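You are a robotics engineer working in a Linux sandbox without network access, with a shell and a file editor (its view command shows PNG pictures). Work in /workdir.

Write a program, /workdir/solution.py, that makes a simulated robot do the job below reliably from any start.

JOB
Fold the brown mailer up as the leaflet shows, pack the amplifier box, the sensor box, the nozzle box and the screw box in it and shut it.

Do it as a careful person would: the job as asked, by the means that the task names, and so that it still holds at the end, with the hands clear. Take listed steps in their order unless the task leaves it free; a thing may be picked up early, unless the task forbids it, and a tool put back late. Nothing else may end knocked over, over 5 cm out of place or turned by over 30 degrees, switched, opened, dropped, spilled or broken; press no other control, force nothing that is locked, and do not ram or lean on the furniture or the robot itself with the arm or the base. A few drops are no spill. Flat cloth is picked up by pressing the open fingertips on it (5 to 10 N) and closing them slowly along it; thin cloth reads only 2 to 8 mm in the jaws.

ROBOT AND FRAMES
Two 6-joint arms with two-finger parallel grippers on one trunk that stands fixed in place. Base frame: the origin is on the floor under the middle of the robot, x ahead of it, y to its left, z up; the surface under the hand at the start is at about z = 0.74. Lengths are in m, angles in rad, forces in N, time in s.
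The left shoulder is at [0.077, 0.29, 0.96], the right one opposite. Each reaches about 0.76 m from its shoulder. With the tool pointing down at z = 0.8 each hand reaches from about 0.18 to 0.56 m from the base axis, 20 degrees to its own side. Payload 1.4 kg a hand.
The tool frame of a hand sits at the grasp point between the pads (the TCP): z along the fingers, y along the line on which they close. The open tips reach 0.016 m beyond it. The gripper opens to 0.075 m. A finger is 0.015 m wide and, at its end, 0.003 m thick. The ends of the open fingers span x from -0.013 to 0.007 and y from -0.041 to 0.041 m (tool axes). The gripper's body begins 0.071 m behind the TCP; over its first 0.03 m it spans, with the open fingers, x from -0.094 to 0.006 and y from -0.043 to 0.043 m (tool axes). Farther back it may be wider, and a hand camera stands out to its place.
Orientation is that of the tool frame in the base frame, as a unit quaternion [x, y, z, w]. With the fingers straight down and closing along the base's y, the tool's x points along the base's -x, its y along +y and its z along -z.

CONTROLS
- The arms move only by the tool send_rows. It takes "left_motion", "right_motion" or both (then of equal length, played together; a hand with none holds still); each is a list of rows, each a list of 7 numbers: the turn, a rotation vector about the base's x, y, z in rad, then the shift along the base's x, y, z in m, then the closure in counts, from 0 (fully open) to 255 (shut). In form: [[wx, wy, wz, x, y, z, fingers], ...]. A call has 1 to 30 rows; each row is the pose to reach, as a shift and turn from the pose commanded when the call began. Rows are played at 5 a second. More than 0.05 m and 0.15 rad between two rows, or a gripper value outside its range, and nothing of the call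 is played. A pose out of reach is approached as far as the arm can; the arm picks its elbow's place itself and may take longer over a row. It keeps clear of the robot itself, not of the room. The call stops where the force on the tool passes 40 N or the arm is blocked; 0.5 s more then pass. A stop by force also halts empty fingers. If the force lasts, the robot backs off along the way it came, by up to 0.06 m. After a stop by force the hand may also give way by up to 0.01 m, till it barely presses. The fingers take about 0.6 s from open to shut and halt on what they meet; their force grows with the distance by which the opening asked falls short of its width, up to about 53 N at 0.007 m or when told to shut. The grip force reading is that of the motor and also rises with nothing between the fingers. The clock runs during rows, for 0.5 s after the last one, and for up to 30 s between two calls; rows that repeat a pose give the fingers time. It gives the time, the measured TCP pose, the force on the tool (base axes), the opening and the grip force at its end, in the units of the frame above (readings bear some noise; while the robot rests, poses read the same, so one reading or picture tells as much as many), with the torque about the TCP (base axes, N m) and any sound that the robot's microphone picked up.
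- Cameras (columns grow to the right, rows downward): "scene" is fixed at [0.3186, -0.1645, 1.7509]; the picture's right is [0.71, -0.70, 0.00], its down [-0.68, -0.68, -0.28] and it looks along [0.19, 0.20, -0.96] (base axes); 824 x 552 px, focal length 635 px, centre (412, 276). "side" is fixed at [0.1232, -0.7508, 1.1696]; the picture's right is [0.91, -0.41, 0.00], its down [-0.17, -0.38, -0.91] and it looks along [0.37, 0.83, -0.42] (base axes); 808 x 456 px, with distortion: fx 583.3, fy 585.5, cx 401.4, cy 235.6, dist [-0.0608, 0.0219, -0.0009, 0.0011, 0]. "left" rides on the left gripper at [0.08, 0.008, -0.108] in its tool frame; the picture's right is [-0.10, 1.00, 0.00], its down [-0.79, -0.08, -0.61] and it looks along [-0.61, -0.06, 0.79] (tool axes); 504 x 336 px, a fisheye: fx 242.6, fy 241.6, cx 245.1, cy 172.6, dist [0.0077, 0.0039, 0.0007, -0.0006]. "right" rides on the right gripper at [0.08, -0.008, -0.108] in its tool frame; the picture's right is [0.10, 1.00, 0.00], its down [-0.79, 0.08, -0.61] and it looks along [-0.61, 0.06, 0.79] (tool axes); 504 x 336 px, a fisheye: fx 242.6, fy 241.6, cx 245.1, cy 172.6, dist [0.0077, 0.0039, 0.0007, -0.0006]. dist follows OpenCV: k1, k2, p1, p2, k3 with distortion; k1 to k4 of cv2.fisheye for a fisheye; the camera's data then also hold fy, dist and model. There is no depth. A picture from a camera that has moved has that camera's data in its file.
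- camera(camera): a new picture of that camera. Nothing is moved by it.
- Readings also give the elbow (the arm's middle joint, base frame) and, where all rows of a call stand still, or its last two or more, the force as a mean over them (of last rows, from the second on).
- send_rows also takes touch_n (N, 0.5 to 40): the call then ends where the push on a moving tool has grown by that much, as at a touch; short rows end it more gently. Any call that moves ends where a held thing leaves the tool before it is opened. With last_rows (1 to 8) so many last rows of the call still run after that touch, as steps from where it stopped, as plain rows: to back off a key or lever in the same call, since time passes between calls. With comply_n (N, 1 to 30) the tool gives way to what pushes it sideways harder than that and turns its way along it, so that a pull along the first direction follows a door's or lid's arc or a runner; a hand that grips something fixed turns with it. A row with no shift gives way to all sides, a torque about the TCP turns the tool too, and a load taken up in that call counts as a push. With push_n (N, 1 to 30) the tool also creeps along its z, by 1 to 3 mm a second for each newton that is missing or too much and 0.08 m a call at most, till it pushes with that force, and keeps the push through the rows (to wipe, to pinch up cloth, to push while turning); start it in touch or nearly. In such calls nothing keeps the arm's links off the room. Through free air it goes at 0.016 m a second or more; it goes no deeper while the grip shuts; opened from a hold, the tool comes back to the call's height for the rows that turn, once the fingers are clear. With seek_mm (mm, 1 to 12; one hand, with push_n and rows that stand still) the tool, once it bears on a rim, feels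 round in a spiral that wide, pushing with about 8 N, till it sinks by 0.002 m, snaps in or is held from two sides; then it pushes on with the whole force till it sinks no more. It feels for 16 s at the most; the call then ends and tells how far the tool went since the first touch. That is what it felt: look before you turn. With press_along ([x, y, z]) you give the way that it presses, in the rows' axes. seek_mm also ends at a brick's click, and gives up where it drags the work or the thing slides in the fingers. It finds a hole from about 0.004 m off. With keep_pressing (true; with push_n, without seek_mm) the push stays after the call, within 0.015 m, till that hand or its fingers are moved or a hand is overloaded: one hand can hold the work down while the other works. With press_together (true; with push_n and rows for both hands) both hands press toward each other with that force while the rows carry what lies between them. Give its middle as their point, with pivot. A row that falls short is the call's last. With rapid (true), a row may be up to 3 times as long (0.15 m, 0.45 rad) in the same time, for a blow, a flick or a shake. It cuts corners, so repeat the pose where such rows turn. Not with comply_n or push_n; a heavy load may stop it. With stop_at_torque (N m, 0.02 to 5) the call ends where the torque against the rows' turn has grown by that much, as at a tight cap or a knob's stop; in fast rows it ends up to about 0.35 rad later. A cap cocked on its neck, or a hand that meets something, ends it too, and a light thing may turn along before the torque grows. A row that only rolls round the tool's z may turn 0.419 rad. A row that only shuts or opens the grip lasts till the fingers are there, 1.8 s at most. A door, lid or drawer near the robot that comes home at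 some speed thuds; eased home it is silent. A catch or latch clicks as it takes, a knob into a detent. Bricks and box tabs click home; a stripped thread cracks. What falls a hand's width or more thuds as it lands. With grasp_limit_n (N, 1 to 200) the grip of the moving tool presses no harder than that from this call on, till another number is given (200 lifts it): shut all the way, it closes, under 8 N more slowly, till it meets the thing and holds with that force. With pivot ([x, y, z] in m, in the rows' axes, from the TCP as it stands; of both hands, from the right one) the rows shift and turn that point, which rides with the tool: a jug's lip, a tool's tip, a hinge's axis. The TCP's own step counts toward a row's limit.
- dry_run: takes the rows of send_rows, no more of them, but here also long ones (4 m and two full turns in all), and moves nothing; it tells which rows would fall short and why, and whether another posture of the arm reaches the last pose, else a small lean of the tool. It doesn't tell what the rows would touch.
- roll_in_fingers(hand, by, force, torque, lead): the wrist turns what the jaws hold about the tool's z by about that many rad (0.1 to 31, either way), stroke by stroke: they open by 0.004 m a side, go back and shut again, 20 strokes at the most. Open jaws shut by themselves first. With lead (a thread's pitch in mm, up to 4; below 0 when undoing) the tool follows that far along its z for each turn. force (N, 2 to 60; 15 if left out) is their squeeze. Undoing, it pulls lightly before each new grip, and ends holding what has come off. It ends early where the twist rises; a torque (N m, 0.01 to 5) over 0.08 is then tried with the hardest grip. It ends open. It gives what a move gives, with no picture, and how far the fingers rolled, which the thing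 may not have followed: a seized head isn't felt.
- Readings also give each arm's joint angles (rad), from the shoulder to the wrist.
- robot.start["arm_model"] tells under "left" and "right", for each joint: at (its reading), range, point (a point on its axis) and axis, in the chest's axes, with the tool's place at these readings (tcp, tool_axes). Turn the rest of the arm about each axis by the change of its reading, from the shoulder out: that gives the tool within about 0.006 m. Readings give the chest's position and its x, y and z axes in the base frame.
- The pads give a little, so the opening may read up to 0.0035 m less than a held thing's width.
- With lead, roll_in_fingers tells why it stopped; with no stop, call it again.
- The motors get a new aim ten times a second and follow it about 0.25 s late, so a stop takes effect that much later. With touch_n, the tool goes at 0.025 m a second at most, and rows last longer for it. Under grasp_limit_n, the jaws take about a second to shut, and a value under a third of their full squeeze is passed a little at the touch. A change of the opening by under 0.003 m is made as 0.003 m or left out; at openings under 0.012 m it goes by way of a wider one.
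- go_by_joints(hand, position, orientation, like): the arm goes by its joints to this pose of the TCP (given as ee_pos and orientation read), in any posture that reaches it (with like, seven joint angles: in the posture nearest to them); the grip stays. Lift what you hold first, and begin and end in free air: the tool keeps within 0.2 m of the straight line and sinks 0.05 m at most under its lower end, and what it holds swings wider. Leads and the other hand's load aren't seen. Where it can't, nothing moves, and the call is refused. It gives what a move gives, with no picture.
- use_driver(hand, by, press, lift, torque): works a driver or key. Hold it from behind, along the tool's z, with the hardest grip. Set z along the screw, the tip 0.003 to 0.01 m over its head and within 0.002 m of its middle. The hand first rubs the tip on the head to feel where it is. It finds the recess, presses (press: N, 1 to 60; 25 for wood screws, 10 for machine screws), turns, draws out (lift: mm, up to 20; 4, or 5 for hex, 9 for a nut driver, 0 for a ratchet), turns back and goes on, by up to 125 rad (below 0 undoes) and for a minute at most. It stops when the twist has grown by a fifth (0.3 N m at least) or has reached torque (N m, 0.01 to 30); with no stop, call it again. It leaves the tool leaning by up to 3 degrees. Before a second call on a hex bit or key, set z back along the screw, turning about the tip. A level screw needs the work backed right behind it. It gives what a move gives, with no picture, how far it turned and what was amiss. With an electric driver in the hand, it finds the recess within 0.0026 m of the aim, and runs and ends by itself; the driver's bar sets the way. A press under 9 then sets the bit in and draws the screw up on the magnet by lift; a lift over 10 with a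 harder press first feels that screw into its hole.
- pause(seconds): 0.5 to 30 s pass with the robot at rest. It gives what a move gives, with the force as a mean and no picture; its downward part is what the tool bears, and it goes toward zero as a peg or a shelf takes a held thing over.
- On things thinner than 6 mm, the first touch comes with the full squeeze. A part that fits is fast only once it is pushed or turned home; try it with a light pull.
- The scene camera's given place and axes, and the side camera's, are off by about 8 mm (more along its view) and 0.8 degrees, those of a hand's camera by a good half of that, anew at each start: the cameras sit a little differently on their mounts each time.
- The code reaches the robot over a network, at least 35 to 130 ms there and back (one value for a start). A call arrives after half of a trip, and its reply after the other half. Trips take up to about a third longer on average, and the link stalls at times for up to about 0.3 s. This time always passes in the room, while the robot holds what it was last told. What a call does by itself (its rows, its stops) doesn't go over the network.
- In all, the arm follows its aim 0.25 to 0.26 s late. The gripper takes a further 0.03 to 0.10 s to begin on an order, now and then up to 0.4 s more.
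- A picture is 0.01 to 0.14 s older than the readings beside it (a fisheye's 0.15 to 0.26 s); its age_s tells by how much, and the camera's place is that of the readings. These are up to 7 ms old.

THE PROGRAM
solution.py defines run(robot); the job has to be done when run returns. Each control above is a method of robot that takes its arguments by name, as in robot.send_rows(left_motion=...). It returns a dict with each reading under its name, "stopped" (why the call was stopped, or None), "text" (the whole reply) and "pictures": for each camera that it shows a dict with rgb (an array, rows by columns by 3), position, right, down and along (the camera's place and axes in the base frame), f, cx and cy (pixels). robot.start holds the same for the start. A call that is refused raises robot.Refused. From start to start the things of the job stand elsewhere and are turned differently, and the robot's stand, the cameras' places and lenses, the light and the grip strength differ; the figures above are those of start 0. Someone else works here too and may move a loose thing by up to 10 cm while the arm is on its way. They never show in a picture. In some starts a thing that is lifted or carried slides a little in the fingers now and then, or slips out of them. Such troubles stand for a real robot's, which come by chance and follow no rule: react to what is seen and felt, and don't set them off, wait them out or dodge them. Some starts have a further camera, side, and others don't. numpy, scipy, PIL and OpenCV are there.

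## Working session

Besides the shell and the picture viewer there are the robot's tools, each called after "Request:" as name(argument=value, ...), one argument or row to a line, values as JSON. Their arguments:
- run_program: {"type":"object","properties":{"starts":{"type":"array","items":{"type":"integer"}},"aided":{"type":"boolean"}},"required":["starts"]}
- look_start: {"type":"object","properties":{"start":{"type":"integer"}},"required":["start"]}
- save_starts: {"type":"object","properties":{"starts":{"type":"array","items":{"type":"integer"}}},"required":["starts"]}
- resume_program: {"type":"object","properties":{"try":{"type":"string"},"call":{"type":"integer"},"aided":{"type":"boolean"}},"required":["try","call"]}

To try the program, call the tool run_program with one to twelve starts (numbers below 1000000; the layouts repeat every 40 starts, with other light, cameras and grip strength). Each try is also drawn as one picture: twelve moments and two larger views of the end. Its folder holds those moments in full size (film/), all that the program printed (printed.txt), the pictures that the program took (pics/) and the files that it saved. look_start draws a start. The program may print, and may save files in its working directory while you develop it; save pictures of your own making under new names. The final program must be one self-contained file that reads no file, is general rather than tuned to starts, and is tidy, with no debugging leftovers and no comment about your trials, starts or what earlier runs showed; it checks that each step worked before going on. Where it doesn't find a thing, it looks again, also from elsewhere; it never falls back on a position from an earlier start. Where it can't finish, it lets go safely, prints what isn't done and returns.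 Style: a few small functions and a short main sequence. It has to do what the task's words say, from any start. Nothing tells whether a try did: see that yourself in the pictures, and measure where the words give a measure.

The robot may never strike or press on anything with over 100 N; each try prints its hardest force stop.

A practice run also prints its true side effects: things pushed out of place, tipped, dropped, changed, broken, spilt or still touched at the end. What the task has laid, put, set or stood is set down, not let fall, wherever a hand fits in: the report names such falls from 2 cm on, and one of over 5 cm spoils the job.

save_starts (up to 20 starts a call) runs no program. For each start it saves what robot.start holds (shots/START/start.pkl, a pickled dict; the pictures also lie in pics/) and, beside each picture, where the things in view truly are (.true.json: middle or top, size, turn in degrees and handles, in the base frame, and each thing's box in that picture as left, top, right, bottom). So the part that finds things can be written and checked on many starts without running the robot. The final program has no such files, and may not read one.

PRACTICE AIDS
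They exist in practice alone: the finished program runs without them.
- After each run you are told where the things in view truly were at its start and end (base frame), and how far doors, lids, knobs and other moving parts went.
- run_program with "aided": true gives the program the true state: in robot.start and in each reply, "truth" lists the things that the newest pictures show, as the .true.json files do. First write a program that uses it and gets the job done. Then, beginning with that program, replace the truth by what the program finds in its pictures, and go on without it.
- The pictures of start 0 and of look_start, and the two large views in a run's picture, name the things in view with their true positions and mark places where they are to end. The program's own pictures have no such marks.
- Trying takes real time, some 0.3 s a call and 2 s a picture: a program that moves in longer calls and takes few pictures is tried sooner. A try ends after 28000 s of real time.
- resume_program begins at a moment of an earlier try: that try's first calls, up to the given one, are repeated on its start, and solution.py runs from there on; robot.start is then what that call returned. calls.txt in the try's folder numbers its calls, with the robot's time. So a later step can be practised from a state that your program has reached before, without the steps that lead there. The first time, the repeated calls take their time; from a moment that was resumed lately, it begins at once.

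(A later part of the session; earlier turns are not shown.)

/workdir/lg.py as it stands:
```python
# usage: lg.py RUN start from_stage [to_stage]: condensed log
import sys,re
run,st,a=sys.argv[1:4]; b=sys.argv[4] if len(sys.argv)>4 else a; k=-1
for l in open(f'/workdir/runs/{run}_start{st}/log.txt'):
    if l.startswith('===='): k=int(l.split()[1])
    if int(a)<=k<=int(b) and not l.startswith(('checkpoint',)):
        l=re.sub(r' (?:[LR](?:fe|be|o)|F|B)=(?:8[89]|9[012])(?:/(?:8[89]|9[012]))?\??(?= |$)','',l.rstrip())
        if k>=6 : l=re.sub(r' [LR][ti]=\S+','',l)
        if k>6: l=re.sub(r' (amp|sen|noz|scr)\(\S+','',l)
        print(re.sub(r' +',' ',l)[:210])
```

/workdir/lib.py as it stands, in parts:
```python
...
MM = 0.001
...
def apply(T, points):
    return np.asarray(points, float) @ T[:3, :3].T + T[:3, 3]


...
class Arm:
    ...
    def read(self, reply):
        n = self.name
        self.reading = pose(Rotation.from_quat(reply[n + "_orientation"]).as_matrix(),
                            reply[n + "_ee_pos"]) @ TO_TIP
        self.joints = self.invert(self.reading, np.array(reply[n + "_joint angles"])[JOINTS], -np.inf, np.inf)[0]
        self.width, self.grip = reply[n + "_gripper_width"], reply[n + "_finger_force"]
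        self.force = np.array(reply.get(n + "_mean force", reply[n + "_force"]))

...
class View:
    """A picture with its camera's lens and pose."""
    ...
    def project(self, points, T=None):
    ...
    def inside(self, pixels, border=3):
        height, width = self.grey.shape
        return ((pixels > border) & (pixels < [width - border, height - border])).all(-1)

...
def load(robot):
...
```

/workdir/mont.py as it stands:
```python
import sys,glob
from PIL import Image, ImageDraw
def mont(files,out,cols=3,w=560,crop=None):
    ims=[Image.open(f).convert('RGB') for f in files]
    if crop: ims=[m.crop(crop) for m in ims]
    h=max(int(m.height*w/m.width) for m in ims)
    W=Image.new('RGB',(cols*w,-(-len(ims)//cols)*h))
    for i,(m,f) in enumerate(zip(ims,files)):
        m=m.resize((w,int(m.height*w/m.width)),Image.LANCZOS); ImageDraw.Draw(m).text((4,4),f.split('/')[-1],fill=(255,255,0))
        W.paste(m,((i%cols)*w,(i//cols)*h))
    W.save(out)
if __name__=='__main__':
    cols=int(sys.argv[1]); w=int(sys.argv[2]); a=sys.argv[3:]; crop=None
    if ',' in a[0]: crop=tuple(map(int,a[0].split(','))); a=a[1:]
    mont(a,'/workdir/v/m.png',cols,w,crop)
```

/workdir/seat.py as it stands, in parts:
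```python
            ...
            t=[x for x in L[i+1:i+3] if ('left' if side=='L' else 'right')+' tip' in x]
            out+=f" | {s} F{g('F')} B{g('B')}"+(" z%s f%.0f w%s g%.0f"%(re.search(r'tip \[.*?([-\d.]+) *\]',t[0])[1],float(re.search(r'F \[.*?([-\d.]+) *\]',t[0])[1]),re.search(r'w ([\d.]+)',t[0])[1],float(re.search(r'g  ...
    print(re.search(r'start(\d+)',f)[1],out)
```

View /workdir/v/m.png

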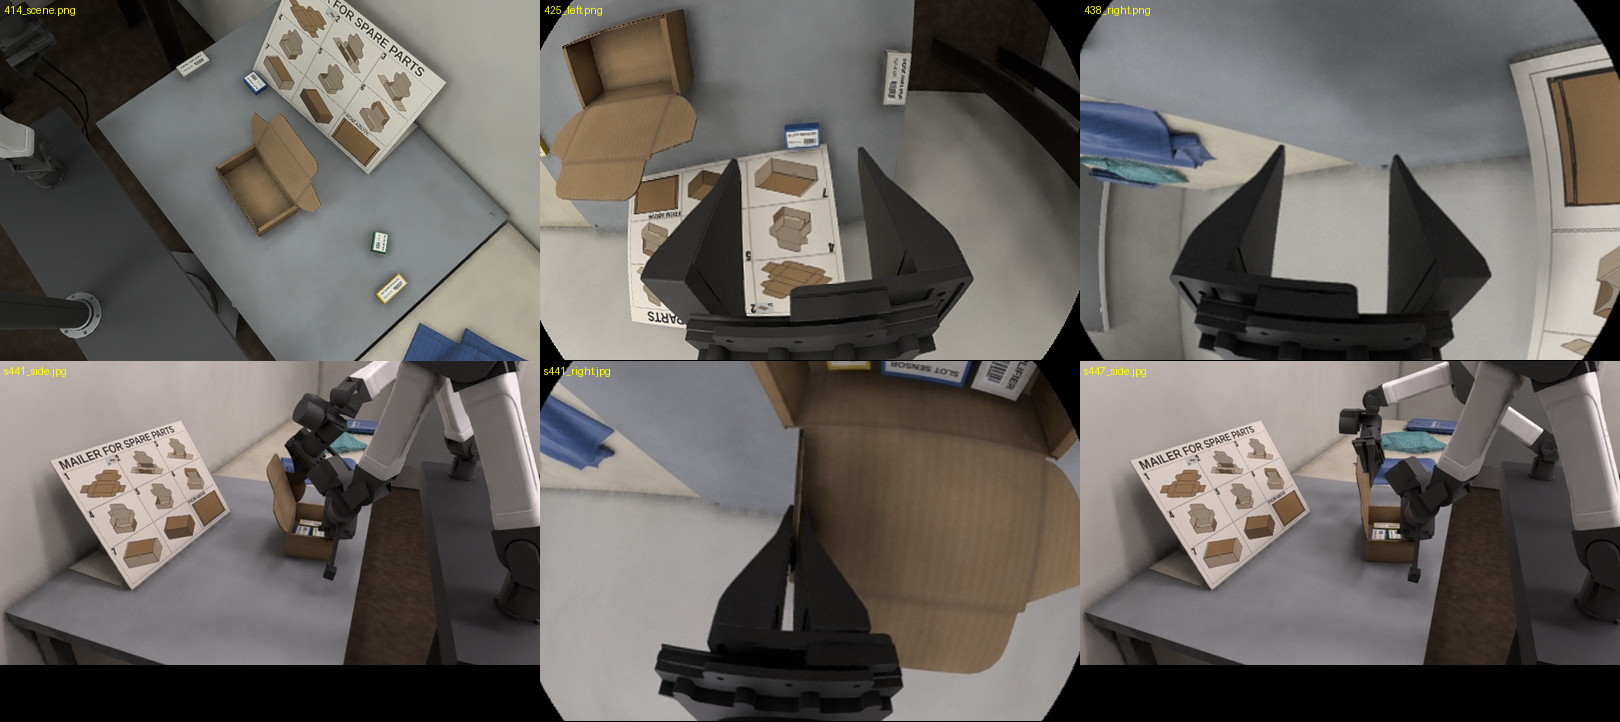

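```bash
cd /workdir; python3 - <<'E'
s=open('seat.py').read()
s=s.replace('''            t=[x for x in L[i+1:i+3] if 'tip' in x and float(re.search(r'w ([\\d.]+)',x)[1])<50]
''','''            t=[x for x in L[i+1:i+3] if 'tip' in x and abs(float(re.search(r'goal \\[ *\\S+ +(\\S+)',x)[1]))>60]
''').replace('''" z%s f%.0f w%s g%.0f"%(''','''" o%s v%.0f z%s f%.0f w%s g%.0f"%(g(side+'o'),abs(float(re.search(r'tip \\[ *\\S+ +(\\S+)',t[0])[1])),''')
open('seat.py','w').write(s)
E
python3 seat.py 102 | sed -E 's/ F9[012]\?? B9[012]\??//g' | grep -v "^   L T 98" | cut -c1-330
```

```text
2 
   R T 75/18
   R T 97/64 F86 B91 | P 69/111 F86 B91 STOPR | 69/109 F86 B91 | 69/110 F86 B91 o90 v93 z14.8 f20 w12.2 g4 | 69/110 F86 B91 o90 v94 z10.1 f28 w11.2 g4 | 70/109 F86 B91 o90 v95 z5.7 f34 w13.6 g1 | 69/109 F86 B91 o90 v96 z5. f36 w10.5 g9 | 70/108 F86 B91 o90 v95 z6.2 f28 w13.9 g2 !
   R T 39/81 | P 58/122 | 70/111 o90 v92 z15.2 f17 w11.2 g6 | 71/102 o90 v93 z10.8 f27 w14.6 g27 | 69/109 o90 v96 z7.1 f30 w11.2 g10 | 70/107 o90 v97 z6.5 f37 w13.3 g1 STOPR | 70/110 | 69/108 o90 v94 z9.1 f27 w13.3 g5 !
   R T 20/100
   R T 22/98 F87 B90 | P 60/120 | 69/108 o90 v91 z14.3 f20 w11.6 g23 | 69/109 o90 v95 z7.6 f27 w11.9 g1 | 69/109 F91 B88 o90 v96 z5.6 f31 w11.2 g6 | 70/109 F91 B86 o90 v96 z4.9 f38 w13.6 g1 STOPR | 68/112 F91 B86 | 69/110 F90 B86 o90 v93 z7. f34 w13.9 g3 !
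   R T 59/116 | P 61/119 | 70/109 o90 v93 z14.6 f20 w10.5 g7 | 70/107 o90 v95 z8.6 f26 w11.6 g0 | 70/109 o90 v97 z5.9 f32 w10.9 g2 | 75/95 o90 v93 z4.7 f37 w16.3 g33 STOPR | 70/110 | 69/108 o90 v93 z7.1 f35 w12.6 g3 !
3 
   R T 88/77 | P 69/111 | 69/110 o90 v91 z14.1 f19 w11.2 g8 | 70/109 o90 v92 z9.3 f27 w11.5 g1 | 69/110 o90 v93 z4.3 f30 w10.8 g4 | 70/108 o90 v92 z2.7 f37 w12.6 g1 STOPR | 70/109 | 69/110 o90 v90 z6.1 f33 w13.0 g2 !
   R T 20/100
   R T 13/107 STOPR
   R T 19/103 F83 B86 | P 57/123 F85 B88 | 70/109 F85 B88 o90 v91 z14.5 f16 w14.0 g0 | 70/109 F85 B88 o90 v94 z10.9 f25 w11.9 g1 * * | 90/90 F87 B88 o90 v95 z3. f28 w10.1 g0 | 90/89 F88 B88 o89 v94 z9. f23 w12.6 g0
10 
   R T 93/70 | P 69/111 | 69/108 o90 v86 z14.4 f19 w11.2 g15 | 70/109 o90 v87 z10.5 f24 w11.5 g1 | 69/109 o90 v88 z4.2 f30 w11.2 g6 STOPR | 70/108 STOPR | 71/110 * * | 90/89 o90 v84 z9.4 f24 w13.3 g0
11 
   R T 78/15
   R T 98/62 F91 B89 | P 70/111 F91 B88 | 69/110 F91 B88 o90 v88 z13.6 f18 w11.2 g7 * * | 90/90 F91 B88 o90 v90 z7. f24 w11.7 g0 | 90/90 F91 B88 o90 v90 z7.4 f22 w11.4 g0
13  STOPR !
   R T 97/63 | P 70/110 | 69/110 o90 v90 z14.7 f18 w10.3 g6 | 70/108 o90 v93 z9.4 f27 w11.9 g2 STOPR * * | 92/89 | 92/89 o90 v94 z2.8 f28 w13.4 g2
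15 
   R T 76/90 | P 69/112 | 69/108 o90 v89 z16. f22 w11.2 g9 * * | 91/89 o90 v93 z7.9 f26 w11.7 g0 | 91/89 o90 v91 z9.5 f26 w11.7 g1 STOPR !
   L T 99/30
   L T 97/57 F85 B91?
   L T 92/62 F84 B91? !
   L T 69/44 F91 B88
   L T 63/49 F87 B88?
   L T 59/53 F85 B88 !
   L T 79/34 F91 B88
   L T 77/36 F87 B88?
   L T 74/38 F84 B88 !
16 
   R T 93/70 | P 68/112 | 69/107 o90 v88 z15.8 f21 w11.9 g15 * * | 91/89 o90 v91 z8.1 f27 w11.5 g1 | 91/89 o90 v90 z10.8 f26 w11.5 g0
   L T 32/88
   L T 31/89 F89 B91
   L T 32/87 F86? B87 | P 62/118 F88 B90 * * | 86/94 F89 B90 o90 v89 z11.2 f14 w9.8 g4 | 86/94 F89 B90 o90 v89 z7.2 f18 w12.6 g0
17 
   R T 75/93 | P 69/111 | 70/108 o90 v87 z13.6 f18 w10.9 g9 | 70/107 o90 v87 z8.6 f25 w11.7 g1 | 70/104 o90 v86 z2.2 f28 w13.3 g26 | 70/108 o90 v85 z-0.2 f34 w13.3 g0 STOPR | 68/112 | 69/106 o90 v86 z3.2 f34 w13.9 g9 !
   R T 27/93
   R T 26/95 F91 B88
   R T 25/95 F87 B85 | P 62/117 F86 B89 * * | 85/96 F88 B89 o90 v88 z12.7 f14 w10.0 g4 | 86/95 F88 B89 o90 v88 z8.3 f19 w12.9 g0
18 
   R T 79/14
   R T 98/59 F86 B90 | P 70/110 F86 B90 STOPR | 70/99 F86 B90 | 69/110 F86 B90 o90 v91 z14. f19 w12.0 g1 * * | 90/90 F88 B90 o90 v92 z8.5 f23 w10.3 g1 | 91/90 F88 B90 o90 v92 z7.2 f26 w13.5 g0
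19 
   R T 84/79 | P 69/111 | 69/108 o90 v89 z12.6 f18 w10.6 g8 * * | 89/91 o90 v91 z6.3 f22 w11.6 g0 | 91/90 o90 v90 z6.7 f21 w11.6 g0
20 
   R T 98/63 | P 69/111 STOPR | 70/106 | 69/109 o90 v90 z14.9 f16 w11.8 g1 STOPR | 67/113 | 71/101 o90 v88 z13.5 f22 w14.4 g17 | 69/110 o90 v93 z6.9 f27 w10.4 g8 | 70/109 o90 v91 z8.9 f26 w13.6 g1 !
   R T 28/92
   R T 24/96 F92 B88
   R T 27/92 F85 B87 | P 67/113 STOPR | 66/102 | 69/110 o90 v92 z15.1 f14 w12.5 g5 | 69/110 o90 v92 z12.5 f22 w11.1 g5 * * | 91/89 o90 v94 z3.2 f28 w12.5 g0 | 91/89 o90 v93 z8. f23 w12.5 g0
21 
   R T 98/63 | P 69/111 * * | 92/89 o90 v90 z14.9 f18 w9.6 g2 | 91/88 o90 v92 z10.9 f25 w12.8 g0
```

```bash
cd /workdir && ls runs/102_start2/*right.jpg | tr '\n' ' '; python3 lg.py 102 2 5 | grep -E "^\[" | cut -c1-20 | tr '\n' ' '
```

```text
runs/102_start2/s269_right.jpg runs/102_start2/s273_right.jpg runs/102_start2/s275_right.jpg runs/102_start2/s278_right.jpg runs/102_start2/s280_right.jpg runs/102_start2/s282_right.jpg runs/102_start2/s284_right.jpg runs/102_start2/s286_right.jpg runs/102_start2/s288_right.jpg runs/102_start2/s290_right.jpg runs/102_start2/s308_right.jpg runs/102_start2/s311_right.jpg runs/102_start2/s313_right.jpg runs/102_start2/s315_right.jpg runs/102_start2/s317_right.jpg runs/102_start2/s319_right.jpg runs/102_start2/s321_right.jpg runs/102_start2/s323_right.jpg runs/102_start2/s341_right.jpg runs/102_start2/s343_right.jpg runs/102_start2/s346_right.jpg runs/102_start2/s348_right.jpg runs/102_start2/s350_right.jpg runs/102_start2/s352_right.jpg runs/102_start2/s354_right.jpg runs/102_start2/s356_right.jpg runs/102_start2/s358_right.jpg runs/102_start2/s376_right.jpg runs/102_start2/s379_right.jpg runs/102_start2/s381_right.jpg runs/102_start2/s383_right.jpg runs/102_start2/s385_right.jpg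 runs/102_start2/s387_right.jpg runs/102_start2/s389_right.jpg runs/102_start2/s391_right.jpg [270] lifted: Ri=6 R [274] tucked: Ri=18  [276] tucked: Ri=64  [279] pinched: Ri=11 [281] pressed 11: Ri [283] pressed 19: Ri [285] pressed 27: Ri [287] pressed 27: Ri [289] pressed 27: Ri [291] seated: Ri=108 [294] trouble: Ri=65 [302] SEE q0.99 [408 [309] tucked: Ri=81  [312] pinched: Ri=12 [314] pressed 23: Ri [316] pressed 31: Ri [318] pressed 37: Ri [320] pressed 36: Ri [322] pressed 32: Ri [324] seated: Ri=108 [327] trouble: Ri=70 [335] SEE q0.99 [416 [342] tucked: Ri=100 [344] tucked: Ri=98  [347] pinched: Ri=12 [349] pressed 23: Ri [351] pressed 31: Ri [353] pressed 36: Ri [355] pressed 34: Ri [357] pressed 30: Ri [359] seated: Ri=110 [362] trouble: Ri=70 [370] SEE q0.99 [422 [377] tucked: Ri=116 [380] pinched: Ri=11 [382] pressed 23: Ri [384] pressed 31: Ri [386] pressed 35: Ri [388] pressed 34: Ri [390] pressed 30: Ri [392] seated: Ri=108 [395] trouble: Ri=70 [403] SEE q0.99 [424 
```

```bash
cd /workdir && python3 mont.py 3 540 runs/102_start2/s269_right.jpg runs/102_start2/s278_right.jpg runs/102_start2/s284_right.jpg runs/102_start2/s286_right.jpg runs/102_start21/$(ls runs/102_start21 | grep right.jpg | sed -n 3p) runs/102_start21/$(ls runs/102_start21 | grep right.jpg | sed -n 5p); python3 lg.py 102 2 5 | sed -n 5,32p | cut -c1-140 | sed -E 's/ \| \(\[/ (/'
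```

```text
 left tip [-3.6 23.5 2.4] goal [-0.6 23.8 4. ] F [-2.5 3.2 20.5] w 39.8 g 0.0 rot 0.7
 right tip [ -4.2 -92.6 56.6] goal [ 1.9 -89.9 40. ] F [-11.4 -7.4 21.1] w 42.2 g 0.1 rot 1.4
[276] tucked: Ri=64 Rt=97 F=86 lid=-24? flap=-2? (0.409, -0.003, 0.741], -2.0, 0)
 left tip [-6.8 23.4 2.9] goal [-0.6 24.8 4. ] F [-4. 5.3 21.7] w 53.7 g 0.1 rot 1.2
 right tip [ -5.7 -101.4 29.6] goal [ 1.8 -88.9 40. ] F [-3.4 -0.1 3.5] w 42.8 g 1.2 rot 2.7
[279] pinched: Ri=111 Rt=69 F=86 lid=-24? flap=-2? (0.409, -0.004, 0.741], -1.0, 0)
 left tip [-2.7 23.3 2.4] goal [-0.2 25.8 4. ] F [-3. 4.5 19.8] w 40.5 g 1.7 rot 0.7
 STOP 280 send_rows stopped in row 8 (right hand): the force on the tool passed its limit at 40
[281] pressed 11: Ri=109 Rt=69 F=86 lid=-24? flap=-2? (0.41, -0.004, 0.741], -1.0, 0)
 left tip [-0.1 19.6 6.9] goal [-1.2 25.8 4. ] F [-2.7 4.8 19.9] w 40.1 g 0.1 rot 2.0
[283] pressed 19: Ri=110 Rt=69 F=86 lid=-24? flap=-2? (0.41, -0.004, 0.741], -1.0, 0)
 left tip [-2.9 22.9 2.2] goal [-1.2 25.8 4. ] F [ 0.7 4.4 21.6] w 40.5 g 0.3 rot 0.4
 right tip [ 41.1 -92.6 14.8] goal [ 41.3 -88. 15. ] F [-7.6 -3.6 19.8] w 12.2 g 3.6 rot 1.5
[285] pressed 27: Ri=110 Rt=69 F=86 lid=-24? flap=-2? (0.41, -0.004, 0.741], -1.0, 0)
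 left tip [-2.8 22.9 2.1] goal [-1.2 25.8 4. ] F [ 0.9 4.7 21.8] w 40.1 g 0.1 rot 0.4
 right tip [ 39. -93.6 10.1] goal [ 41.3 -88. 15. ] F [-6. -1.9 27.6] w 11.2 g 3.5 rot 2.0
[287] pressed 27: Ri=109 Rt=70 F=86 lid=-24? flap=-2? (0.41, -0.004, 0.741], -1.0, 0)
 left tip [-2.7 22.9 2.1] goal [-1.2 25.8 4. ] F [ 0.8 4.5 21.3] w 40.1 g 0.1 rot 0.3
 right tip [ 36.2 -95. 5.7] goal [ 41.3 -88. 15. ] F [-7.2 -3.5 34.5] w 13.6 g 1.4 rot 2.1
[289] pressed 27: Ri=109 Rt=69 F=86 lid=-24? flap=-2? (0.41, -0.004, 0.741], -1.0, 0)
 left tip [-2.5 23. 2.1] goal [-1.2 25.8 4. ] F [ 0.6 4.3 21.8] w 40.1 g 0.2 rot 0.2
 right tip [ 36.2 -96.5 5. ] goal [ 41.3 -88. 15. ] F [-7.3 -3.5 35.5] w 10.5 g 9.0 rot 2.9
[291] seated: Ri=108 Rt=70 F=86 lid=-24? flap=-2? (0.41, -0.004, 0.741], -1.0, 0)
 left tip [-2.6 22.9 2.1] goal [-1.2 25.8 4. ] F [ 0.2 4.6 22.4] w 40.1 g 0.3 rot 0.2
 right tip [ 36.7 -94.8 6.2] goal [ 41.3 -88. 15. ] F [-3.8 -0.8 28.5] w 13.9 g 1.5 rot 2.4
TROUBLE <function roll_side at 0x7f9e4363d9e0> Failed('the tabs have not clicked in')
[294] trouble: Ri=65 Rt=50 Ro=52 F=86? Rbe=87 lid=-24? flap=-2? (0.41, -0.004, 0.741], -1.0, 0)
[302] SEE q0.99 [408.2 -4.1] -1.3 err [-1.8 -0.1] -0.3 F=90/86? lid=-22/-24? Rbe=90/87? Ro=50/52? Rt=45/50? Ri=20/65?
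```

View /workdir/v/m.png

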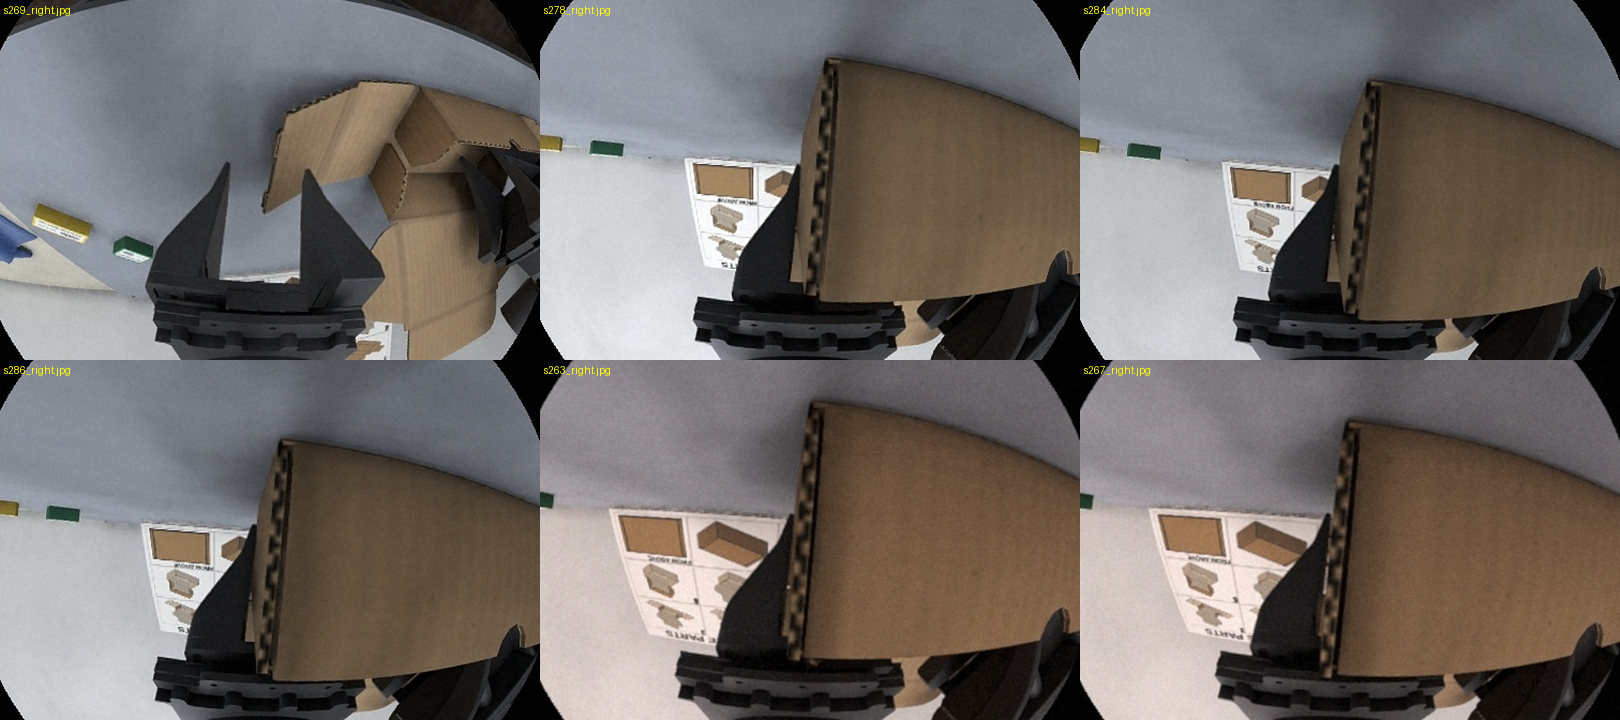

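```bash
cd /workdir && cat > t31.py <<'E'
from lib import *
import json,pickle,glob
def pic(f):
    d=json.load(open(f+'.json')); d['rgb']=cv2.imread(f+'.png')[...,::-1].copy(); return d
out=[]
for run in ('102_start2','102_start21'):
    c=pickle.load(open(f'runs/{run}/cal.pkl','rb')); blank=c['true']
    best=[]
    for f in sorted(glob.glob(f'runs/{run}/pics/0[0-8]*_[lr]*.png')):
        v=View(pic(f[:-4]))
        for s in (1,-1):
            p=apply(blank,[[0.029,s*0.086,0.003],[0.029,s*0.087,0.003]]); q=v.project(p)
            if v.inside(q,40).all() and q[0,1]<170: best.append((np.linalg.norm(q[0]-q[1]),f,s))
    best.sort(reverse=True); say(best[:3])
    for _,f,s in best[:3]:
        v=View(pic(f[:-4])); U,V=np.meshgrid(np.arange(-70,70,.25),np.arange(60,170,.25)*s)
        px=(v.project(apply(blank,np.stack([U,V,U*0+3],-1)*MM))-.5).astype(np.float32)
        out.append(cv2.remap(v.rgb,px[...,0],px[...,1],cv2.INTER_CUBIC))
cv2.imwrite('v/m.png',np.vstack([np.hstack(out[:3]),np.hstack(out[3:])])[...,::-1])
E
python3 t31.py
```

```text
[(np.float64(1.1919100690079631), 'runs/102_start2/pics/063_right.png', 1), (np.float64(1.0170465294203326), 'runs/102_start2/pics/059_right.png', 1), (np.float64(0.8947352028193742), 'runs/102_start2/pics/037_left.png', 1)]
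[(np.float64(1.118644391141998), 'runs/102_start21/pics/020_left.png', -1), (np.float64(1.1129258224063727), 'runs/102_start21/pics/067_right.png', 1), (np.float64(0.9675314297983082), 'runs/102_start21/pics/084_right.png', -1)]
```

View /workdir/v/m.png

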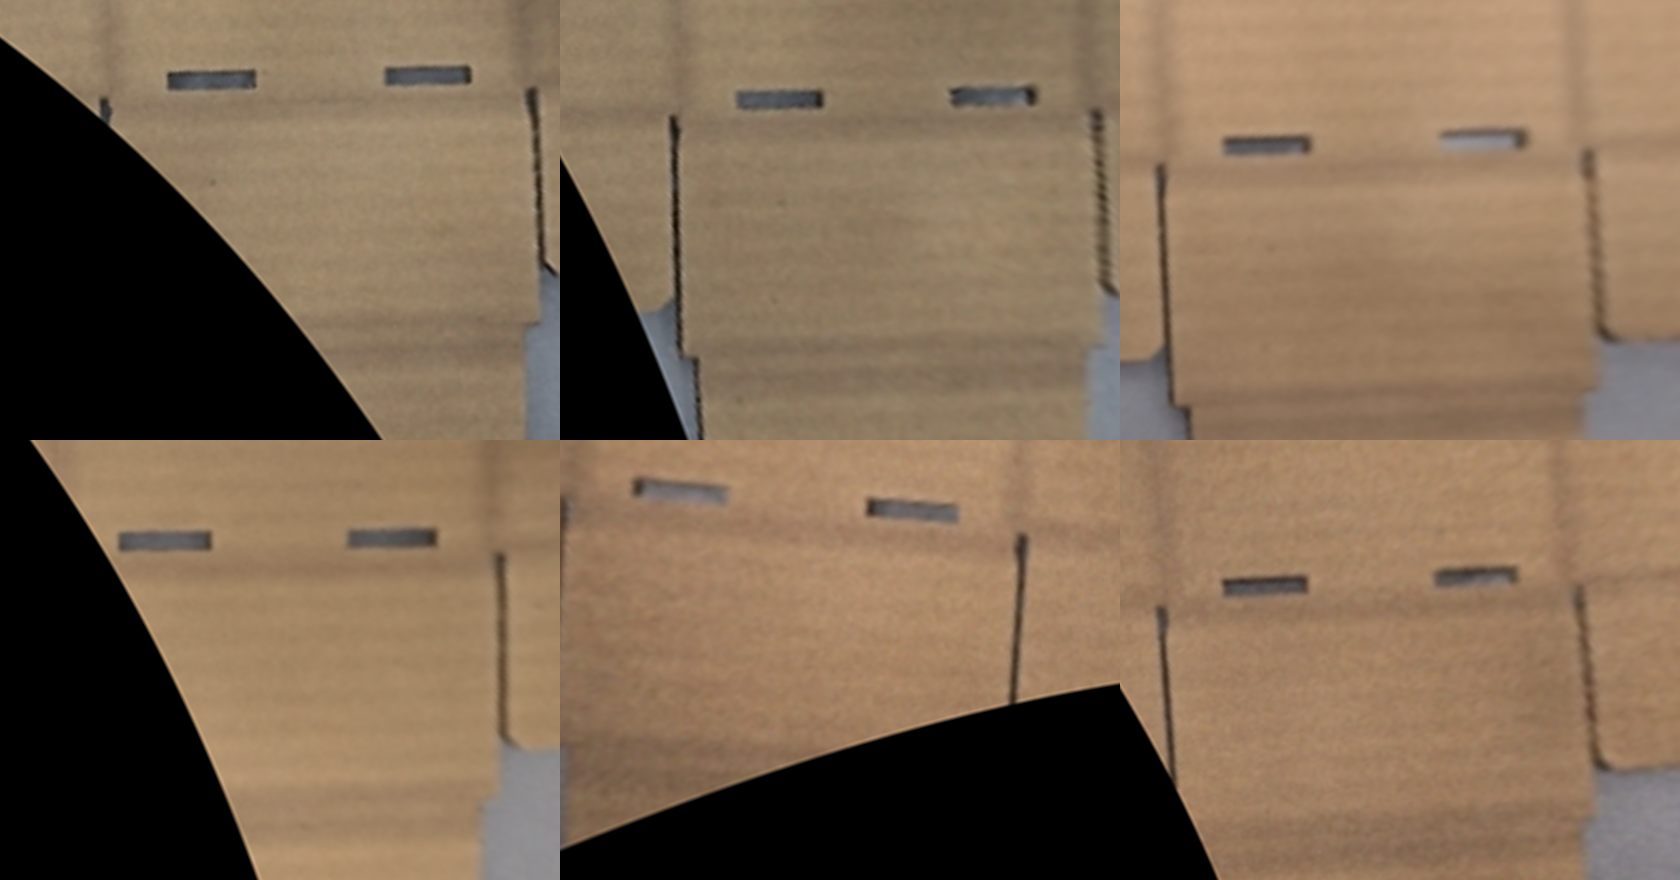

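```bash
cd /workdir && python3 lg.py 102 15 5 | sed -E 's/ \| \(\[/ (/; s/<function (\w+) at \w+>/\1/; s/ rot.*//' | sed -n '14,62p' | grep -v "^ File" | cut -c1-175; sed -n '/^def park/,$p' src/d_calib.py | head -50; sed -n '/^def draw_back/,/^def [a-c,e-z]/p' src/d_calib.py | head -5
```

```text
 left tip [ 1.2 29.1 1.9] goal [ 3.9 30.1 4. ] F [-0.7 3.5 19.2] w 39.9 g 0.1
 right tip [ 38.6 -92.9 7.9] goal [ 46.4 -83.7 15. ] F [-3.3 -1.5 26.4] w 11.7 g 0.5
[305] seated: Rt=91 Lbe=87 Ri=89 lid=-24? flap=-2? (0.404, -0.006, 0.741], 0.0, 0)
 left tip [ 1.3 29. 1.9] goal [ 3.9 30.1 4. ] F [-0.9 3.4 19.6] w 39.9 g 0.1
 right tip [ 40.2 -91.3 9.5] goal [ 46.4 -83.7 15. ] F [-3. -2.3 25.6] w 11.7 g 0.9
[309] SEE q0.98 [408. -3.9] -0.2 err [4. 2.1] -0.2 lid=-24/-24? Lbe=90/87? Rt=90/91? Ri=90/88?
[318] lifted: Lo=11 Lt=16 Li=8 Rt=91 Lbe=87? Ri=88 lid=-24 flap=-2? (0.404, -0.005, 0.741], 0.0, 0)
 right tip [ 1. -24. 3.4] goal [ 3.9 -22.9 4. ] F [-3. -6.4 24.3] w 39.9 g 0.1
 STOP 321 send_rows stopped in row 7 (right hand): the force on the tool passed its limit at 40
TROUBLE roll_side Stopped('stopped in row 7 (right hand): the force on the tool passed its limit at 40 N (the readings are from after the stop); the commanded pose is n
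[322] trouble: Lo=86 Lt=83 Li=45 Rt=91 Ri=88 lid=-24? flap=-2? (0.407, -0.002, 0.741], -1.0, 0)
[330] SEE q0.97 [400.7 -5.9] 4.1 err [3.7 1.1] 0.1 lid=-23/-24? Lbe=-16/89? Lo=45/46? Lt=52/47? Rt=90/91? Li=20/29? Ri=90/88?
[337] tucked: Lt=99 Li=30 Rt=91 Lbe=87? Ri=88 lid=-24? flap=-2? (0.398, -0.006, 0.741], 4.0, 0)
 left tip [ 1.3 68.1 62.7] goal [ 2.6 89.7 40. ] F [-8.6 0.9 19.4] w 40.3 g 0.0
 right tip [ -2.2 -26.9 3.5] goal [ 2.7 -24.1 4. ] F [-1.7 -4.2 22.6] w 39.8 g 0.0
[339] tucked: Lt=97 Li=57 Rt=91 Ri=88 F=85 lid=-24? flap=-2? (0.398, -0.006, 0.741], 4.0, 0)
 left tip [ 4.5 66. 55. ] goal [ 2.6 89.7 40. ] F [-5.3 -2.5 10.9] w 40.8 g 0.1
 right tip [ -5.8 -25.5 4.1] goal [ 2.7 -24.1 4. ] F [-1.3 -4.3 23.8] w 52.5 g 0.1
[341] tucked: Lt=92 Li=62 Rt=91 Ri=88 F=84 lid=-24? flap=-2? (0.398, -0.005, 0.741], 3.0, 0)
 left tip [ 4.4 65.4 53.9] goal [ 0.9 88.8 40. ] F [-6.5 -2. 10.3] w 41.1 g 0.0
 right tip [ -4.1 -24.9 3.9] goal [ 3.1 -25. 4. ] F [ 1.5 -4.7 22.8] w 60.5 g 0.1
TROUBLE roll_side Failed('the inner wall does not go in')
[342] trouble: Lt=92 Li=62 Rt=91 Ri=88 F=84 lid=-24? flap=-2? (0.398, -0.005, 0.741], 3.0, 0)
 left tip [ 4.4 65.4 53.9] goal [ 0.9 88.8 40. ] F [-6.5 -2. 10.3] w 41.1 g 0.0
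 right tip [ -4.1 -24.9 3.9] goal [ 3.1 -25. 4. ] F [ 1.5 -4.7 22.8] w 60.5 g 0.1
[348] SEE q0.97 [410.5 -87.4] 11.5 err [3.5 0.6] 0.5 F=90/86? lid=-25/-24? Lbe=3/89? Lo=50/50? Lt=46/56? Rt=90/90 Li=20/31? Ri=90/89?
[355] tucked: Lo=83 Lt=69 Li=44 Rt=90? Lfe=125 Ri=90 lid=-25? flap=-2? (0.407, -0.088, 0.741], 11.0, 0)
 left tip [-6.9 91.1 51.9] goal [ 2.7 89.7 40. ] F [-5.4 4.4 14.4] w 42.5 g 0.8
 right tip [ -0.3 -24. 3.7] goal [ 3.8 -24.1 4. ] F [-0.1 -4.9 21.1] w 39.9 g 0.0
[357] tucked: Lo=83 Lt=63 Li=49 Rt=90 Lfe=118 Ri=90 F=87 lid=-25? flap=-2? (0.407, -0.088, 0.741], 11.0, 0)
 left tip [-6.5 91. 52.4] goal [ 2.7 89.7 40. ] F [-6. 4.9 14.3] w 43.2 g 0.5
 right tip [ -4.2 -23.6 4.4] goal [ 3.8 -24.1 4. ] F [-0.6 -4.4 21.6] w 51.9 g 0.1
[359] tucked: Lo=84 Lt=59 Li=53 Rt=90? Lfe=114 Ri=90 F=85 lid=-25? flap=-2? (0.407, -0.088, 0.741], 11.0, 0)
 left tip [-6.5 90.5 52.4] goal [ 2.7 89.7 40. ] F [-7.3 6.9 15. ] w 43.2 g 0.3
 right tip [ -1.1 -22.5 3.8] goal [ 3.8 -24.1 4. ] F [ 1.5 -4.1 21.5] w 61.9 g 0.1
TROUBLE roll_side Failed('the inner wall does not go in')
[360] trouble: Lo=84 Lt=59 Li=53 Rt=90? Lfe=114 Ri=90 F=85 lid=-25? flap=-2? (0.407, -0.088, 0.741], 11.0, 0)
 left tip [-6.5 90.5 52.4] goal [ 2.7 89.7 40. ] F [-7.3 6.9 15. ] w 43.2 g 0.3
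 right tip [ -1.1 -22.5 3.8] goal [ 3.8 -24.1 4. ] F [ 1.5 -4.1 21.5] w 61.9 g 0.1
[366] SEE q0.97 [ 432.5 -180.9] 19.2 err [3.5 0.1] 0.2 B=88/86? lid=-24/-24? Lo=48/50? Lt=62/56? Rt=90/89 Li=20/31? Ri=90/90
[373] tucked: Lo=79 Lt=79 Li=34 Rt=89? Lfe=113 Ri=90 lid=-25? flap=-2? (0.429, -0.181, 0.741], 19.0, 0)
 left tip [ 5.9 67.8 64.5] goal [ 3. 88.8 40. ] F [-0.8 1.6 10.5] w 40.6 g 0.1
 right tip [ 0.8 -23.1 4.3] goal [ 3.4 -25. 4. ] F [-0.1 -3.7 20.5] w 39.9 g 0.1
[375] tucked: Lo=77 Lt=77 Li=36 Rt=89 Ri=90 F=87 lid=-25? flap=-2? (0.429, -0.18, 0.741], 19.0, 0)
 left tip [ 6.2 68.9 64.8] goal [ 2.7 87.8 40. ] F [-2.5 4.6 9.5] w 41.7 g 0.1
 right tip [ -3.6 -23.3 4.8] goal [ 3.1 -26. 4. ] F [-0.7 -4.3 20.9] w 53.0 g 0.1
[377] tucked: Lo=76 Lt=74 Li=38 Rt=89? Lfe=87 Ri=90 F=84 lid=-25? flap=-2? (0.428, -0.18, 0.741], 19.0, 0)
 left tip [ 7. 70. 65.4] goal [ 3.7 87.5 40. ] F [-1.4 1.3 11.2] w 40.6 g 0.1
 right tip [ -2.6 -22.5 4.5] goal [ 4. -26.3 4. ] F [-0.4 -4.4 22. ] w 62.6 g 0.1
def park(hands, *arms):
    """Lift the hands and take them aside, out of the cameras' way."""
    arms = arms or hands.both
    hands.travel({arm: [at_least(arm.goal, 0.18), rest_pose(arm)] for arm in arms})


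def draw_back(hands):
    """Let go and take the hands out of the work along their fingers, the one that holds it down last."""
    for arm in sorted(hands.both, key=lambda arm: -arm.push[2]):
        arm.bearing = FINGERTIPS
        if arm.goal[2, 3] < TABLE + 0.3 and gap(arm.goal, rest_pose(arm))[0] > 0.1:
            opening = min(OPEN, arm.width + 0.02 * (arm.opening < arm.width - MM))
            for step in ((SLACK, opening), above(back_off(arm.goal, 70), 15)):
                with suppress(Stopped):
                    hands.move({arm: [step]}, grasp_limit_n=200)


def attempt(hands, step, *arguments):
    """Do a step and take the hands aside. Returns whether it went through."""
    try:
        step(hands, *arguments)
    except Failed as trouble:
        print('TROUBLE', step, repr(trouble)[:150])
        dbg(hands, 'trouble', ('scene',))
        draw_back(hands)
        return False
    finally:
        park(hands)
    return True


def find_apex(views, guess):
    """The pixel of a fingertip's point, which stays dark in all of a hand's pictures."""
    grey = np.median([v.grey for v in views], 0)
    column, row = np.int32(guess)
    patch = cv2.resize(grey[row - 16:row + 20, column - 16:column + 16], None, fx=8, fy=8,
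                       interpolation=cv2.INTER_CUBIC)
    dark = patch < (np.percentile(patch, 4) + np.percentile(patch, 70)) / 2
    _, labels, stats, _ = cv2.connectedComponentsWithStats(np.uint8(dark))
    rows, columns = np.nonzero(labels == 1 + stats[1:, cv2.CC_STAT_AREA].argmax())
    top = rows < rows.min() + 12
    return np.array([column - 16 + (columns[top].mean() + 0.5) / 8, row - 16 + rows.min() / 8])


def fit_lens(views, nominal):
    """The hand camera's true pose on the hand, from where it sees the open fingertips."""
    tips = np.array([APEX * [1, s, 1] + [0, s * OPEN / 2, 0] for s in (-1, 1)])
    seen = np.array([find_apex(views, p) for p in views[0].project(tips, nominal)])
    fit = least_squares(lambda x: np.r_[(views[0].project(tips, nudge(nominal, x)) - seen).ravel() / 0.3,
                                        x[:3] / 0.004, x[3:] / 0.003], np.zeros(6))
def draw_back(hands):
    """Let go and take the hands out of the work along their fingers, the one that holds it down last."""
    for arm in sorted(hands.both, key=lambda arm: -arm.push[2]):
        arm.bearing = FINGERTIPS
        if arm.goal[2, 3] < TABLE + 0.3 and gap(arm.goal, rest_pose(arm))[0] > 0.1:
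```

```bash
cd /workdir; ls; wc -l src/*; cat mk.py; cat exp.py
```

```text
cal.py
cal0.py
e1.py
e2.py
ed.py
exp.py
geo.py
lg.py
lib.py
log8.pkl
mk.py
mont.py
pics
planviews.py
refit.py
runs
seat.py
shots
side.py
sim.py
solution.py
src
src_ctx12
src_ctx13
st1.py
st2.py
st3.py
start0
study.pkl
t.py
t10.py
t2.py
t20.py
t21.py
t3.py
t30.py
t31.py
t4.py
t5.py
t6.py
t7.py
t8.py
t9.py
tables.pkl
undef.py
v
  114 src/a_math.py
  246 src/b_arm.py
  137 src/c_vision.py
  178 src/d_calib.py
  109 src/dev.py
   65 src/e_model.py
  231 src/f_look.py
  279 src/g_fold.py
  152 src/h_sides.py
  163 src/i_pack.py
  152 src/j_close.py
  157 src/k_main.py
 1983 total
# usage: mk.py exp.py [checkpoint.pkl ...]
import sys,glob,base64,zlib,pickle
s=''.join(open(f).read() for f in sorted(glob.glob('/workdir/src/[a-z]_*.py')))
open('/workdir/lib.py','w').write(s+open('/workdir/src/dev.py').read())
if len(sys.argv)>1:
    s+=open('/workdir/src/dev.py').read()
    if len(sys.argv)>2:
        bs=[open(f,'rb').read() for f in sys.argv[2:]]
        s+=f"CKPT={[base64.b64encode(zlib.compress(b)) for b in bs]!r}\n"; print('resume at call',[pickle.loads(b)['n'] for b in bs])
    s+=open(sys.argv[1]).read(); compile(s,'s','exec'); open('/workdir/solution.py','w').write(s)
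import traceback,time
UNTIL=99
def run(robot):
    t0=time.time(); k=-1; steps=list(STEPS.values())
    try:
        if 'CKPT' in globals():
            H,X=load(robot); eye,m,first=X['eye'],X['m'],min(8,X['stage'])
        else:
            H=Hands(Spy(robot)); view,blank=calibrate(H); eye=Eye(H,view,blank); m=Mailer(blank); first=0
            print('table',eye.table[0]/MM)
        for k in range(first,min(UNTIL,len(steps))):
            save(H,str(k),eye=eye,m=m,stage=k); print('====',k,steps[k].__name__,'t %.0f real %.0f'%(H.robot.time,time.time()-t0))
            m=steps[k](H,eye,m)
        save(H,str(k+1),eye=eye,m=m,stage=k+1); say('END',re.sub(r' [LR]\w+=\S+','',LOG[-2])[:200])
    except Exception as e:
        print(traceback.format_exc()); say('FAILED',k,repr(e)[:200])
    finally:
        flush(); say('real %.0f'%(time.time()-t0),'troubles',[l[18:].split(' at ')[0]+':'+l.split('>')[-1][:60] for l in LOG if l.startswith('TROUBLE')])
```

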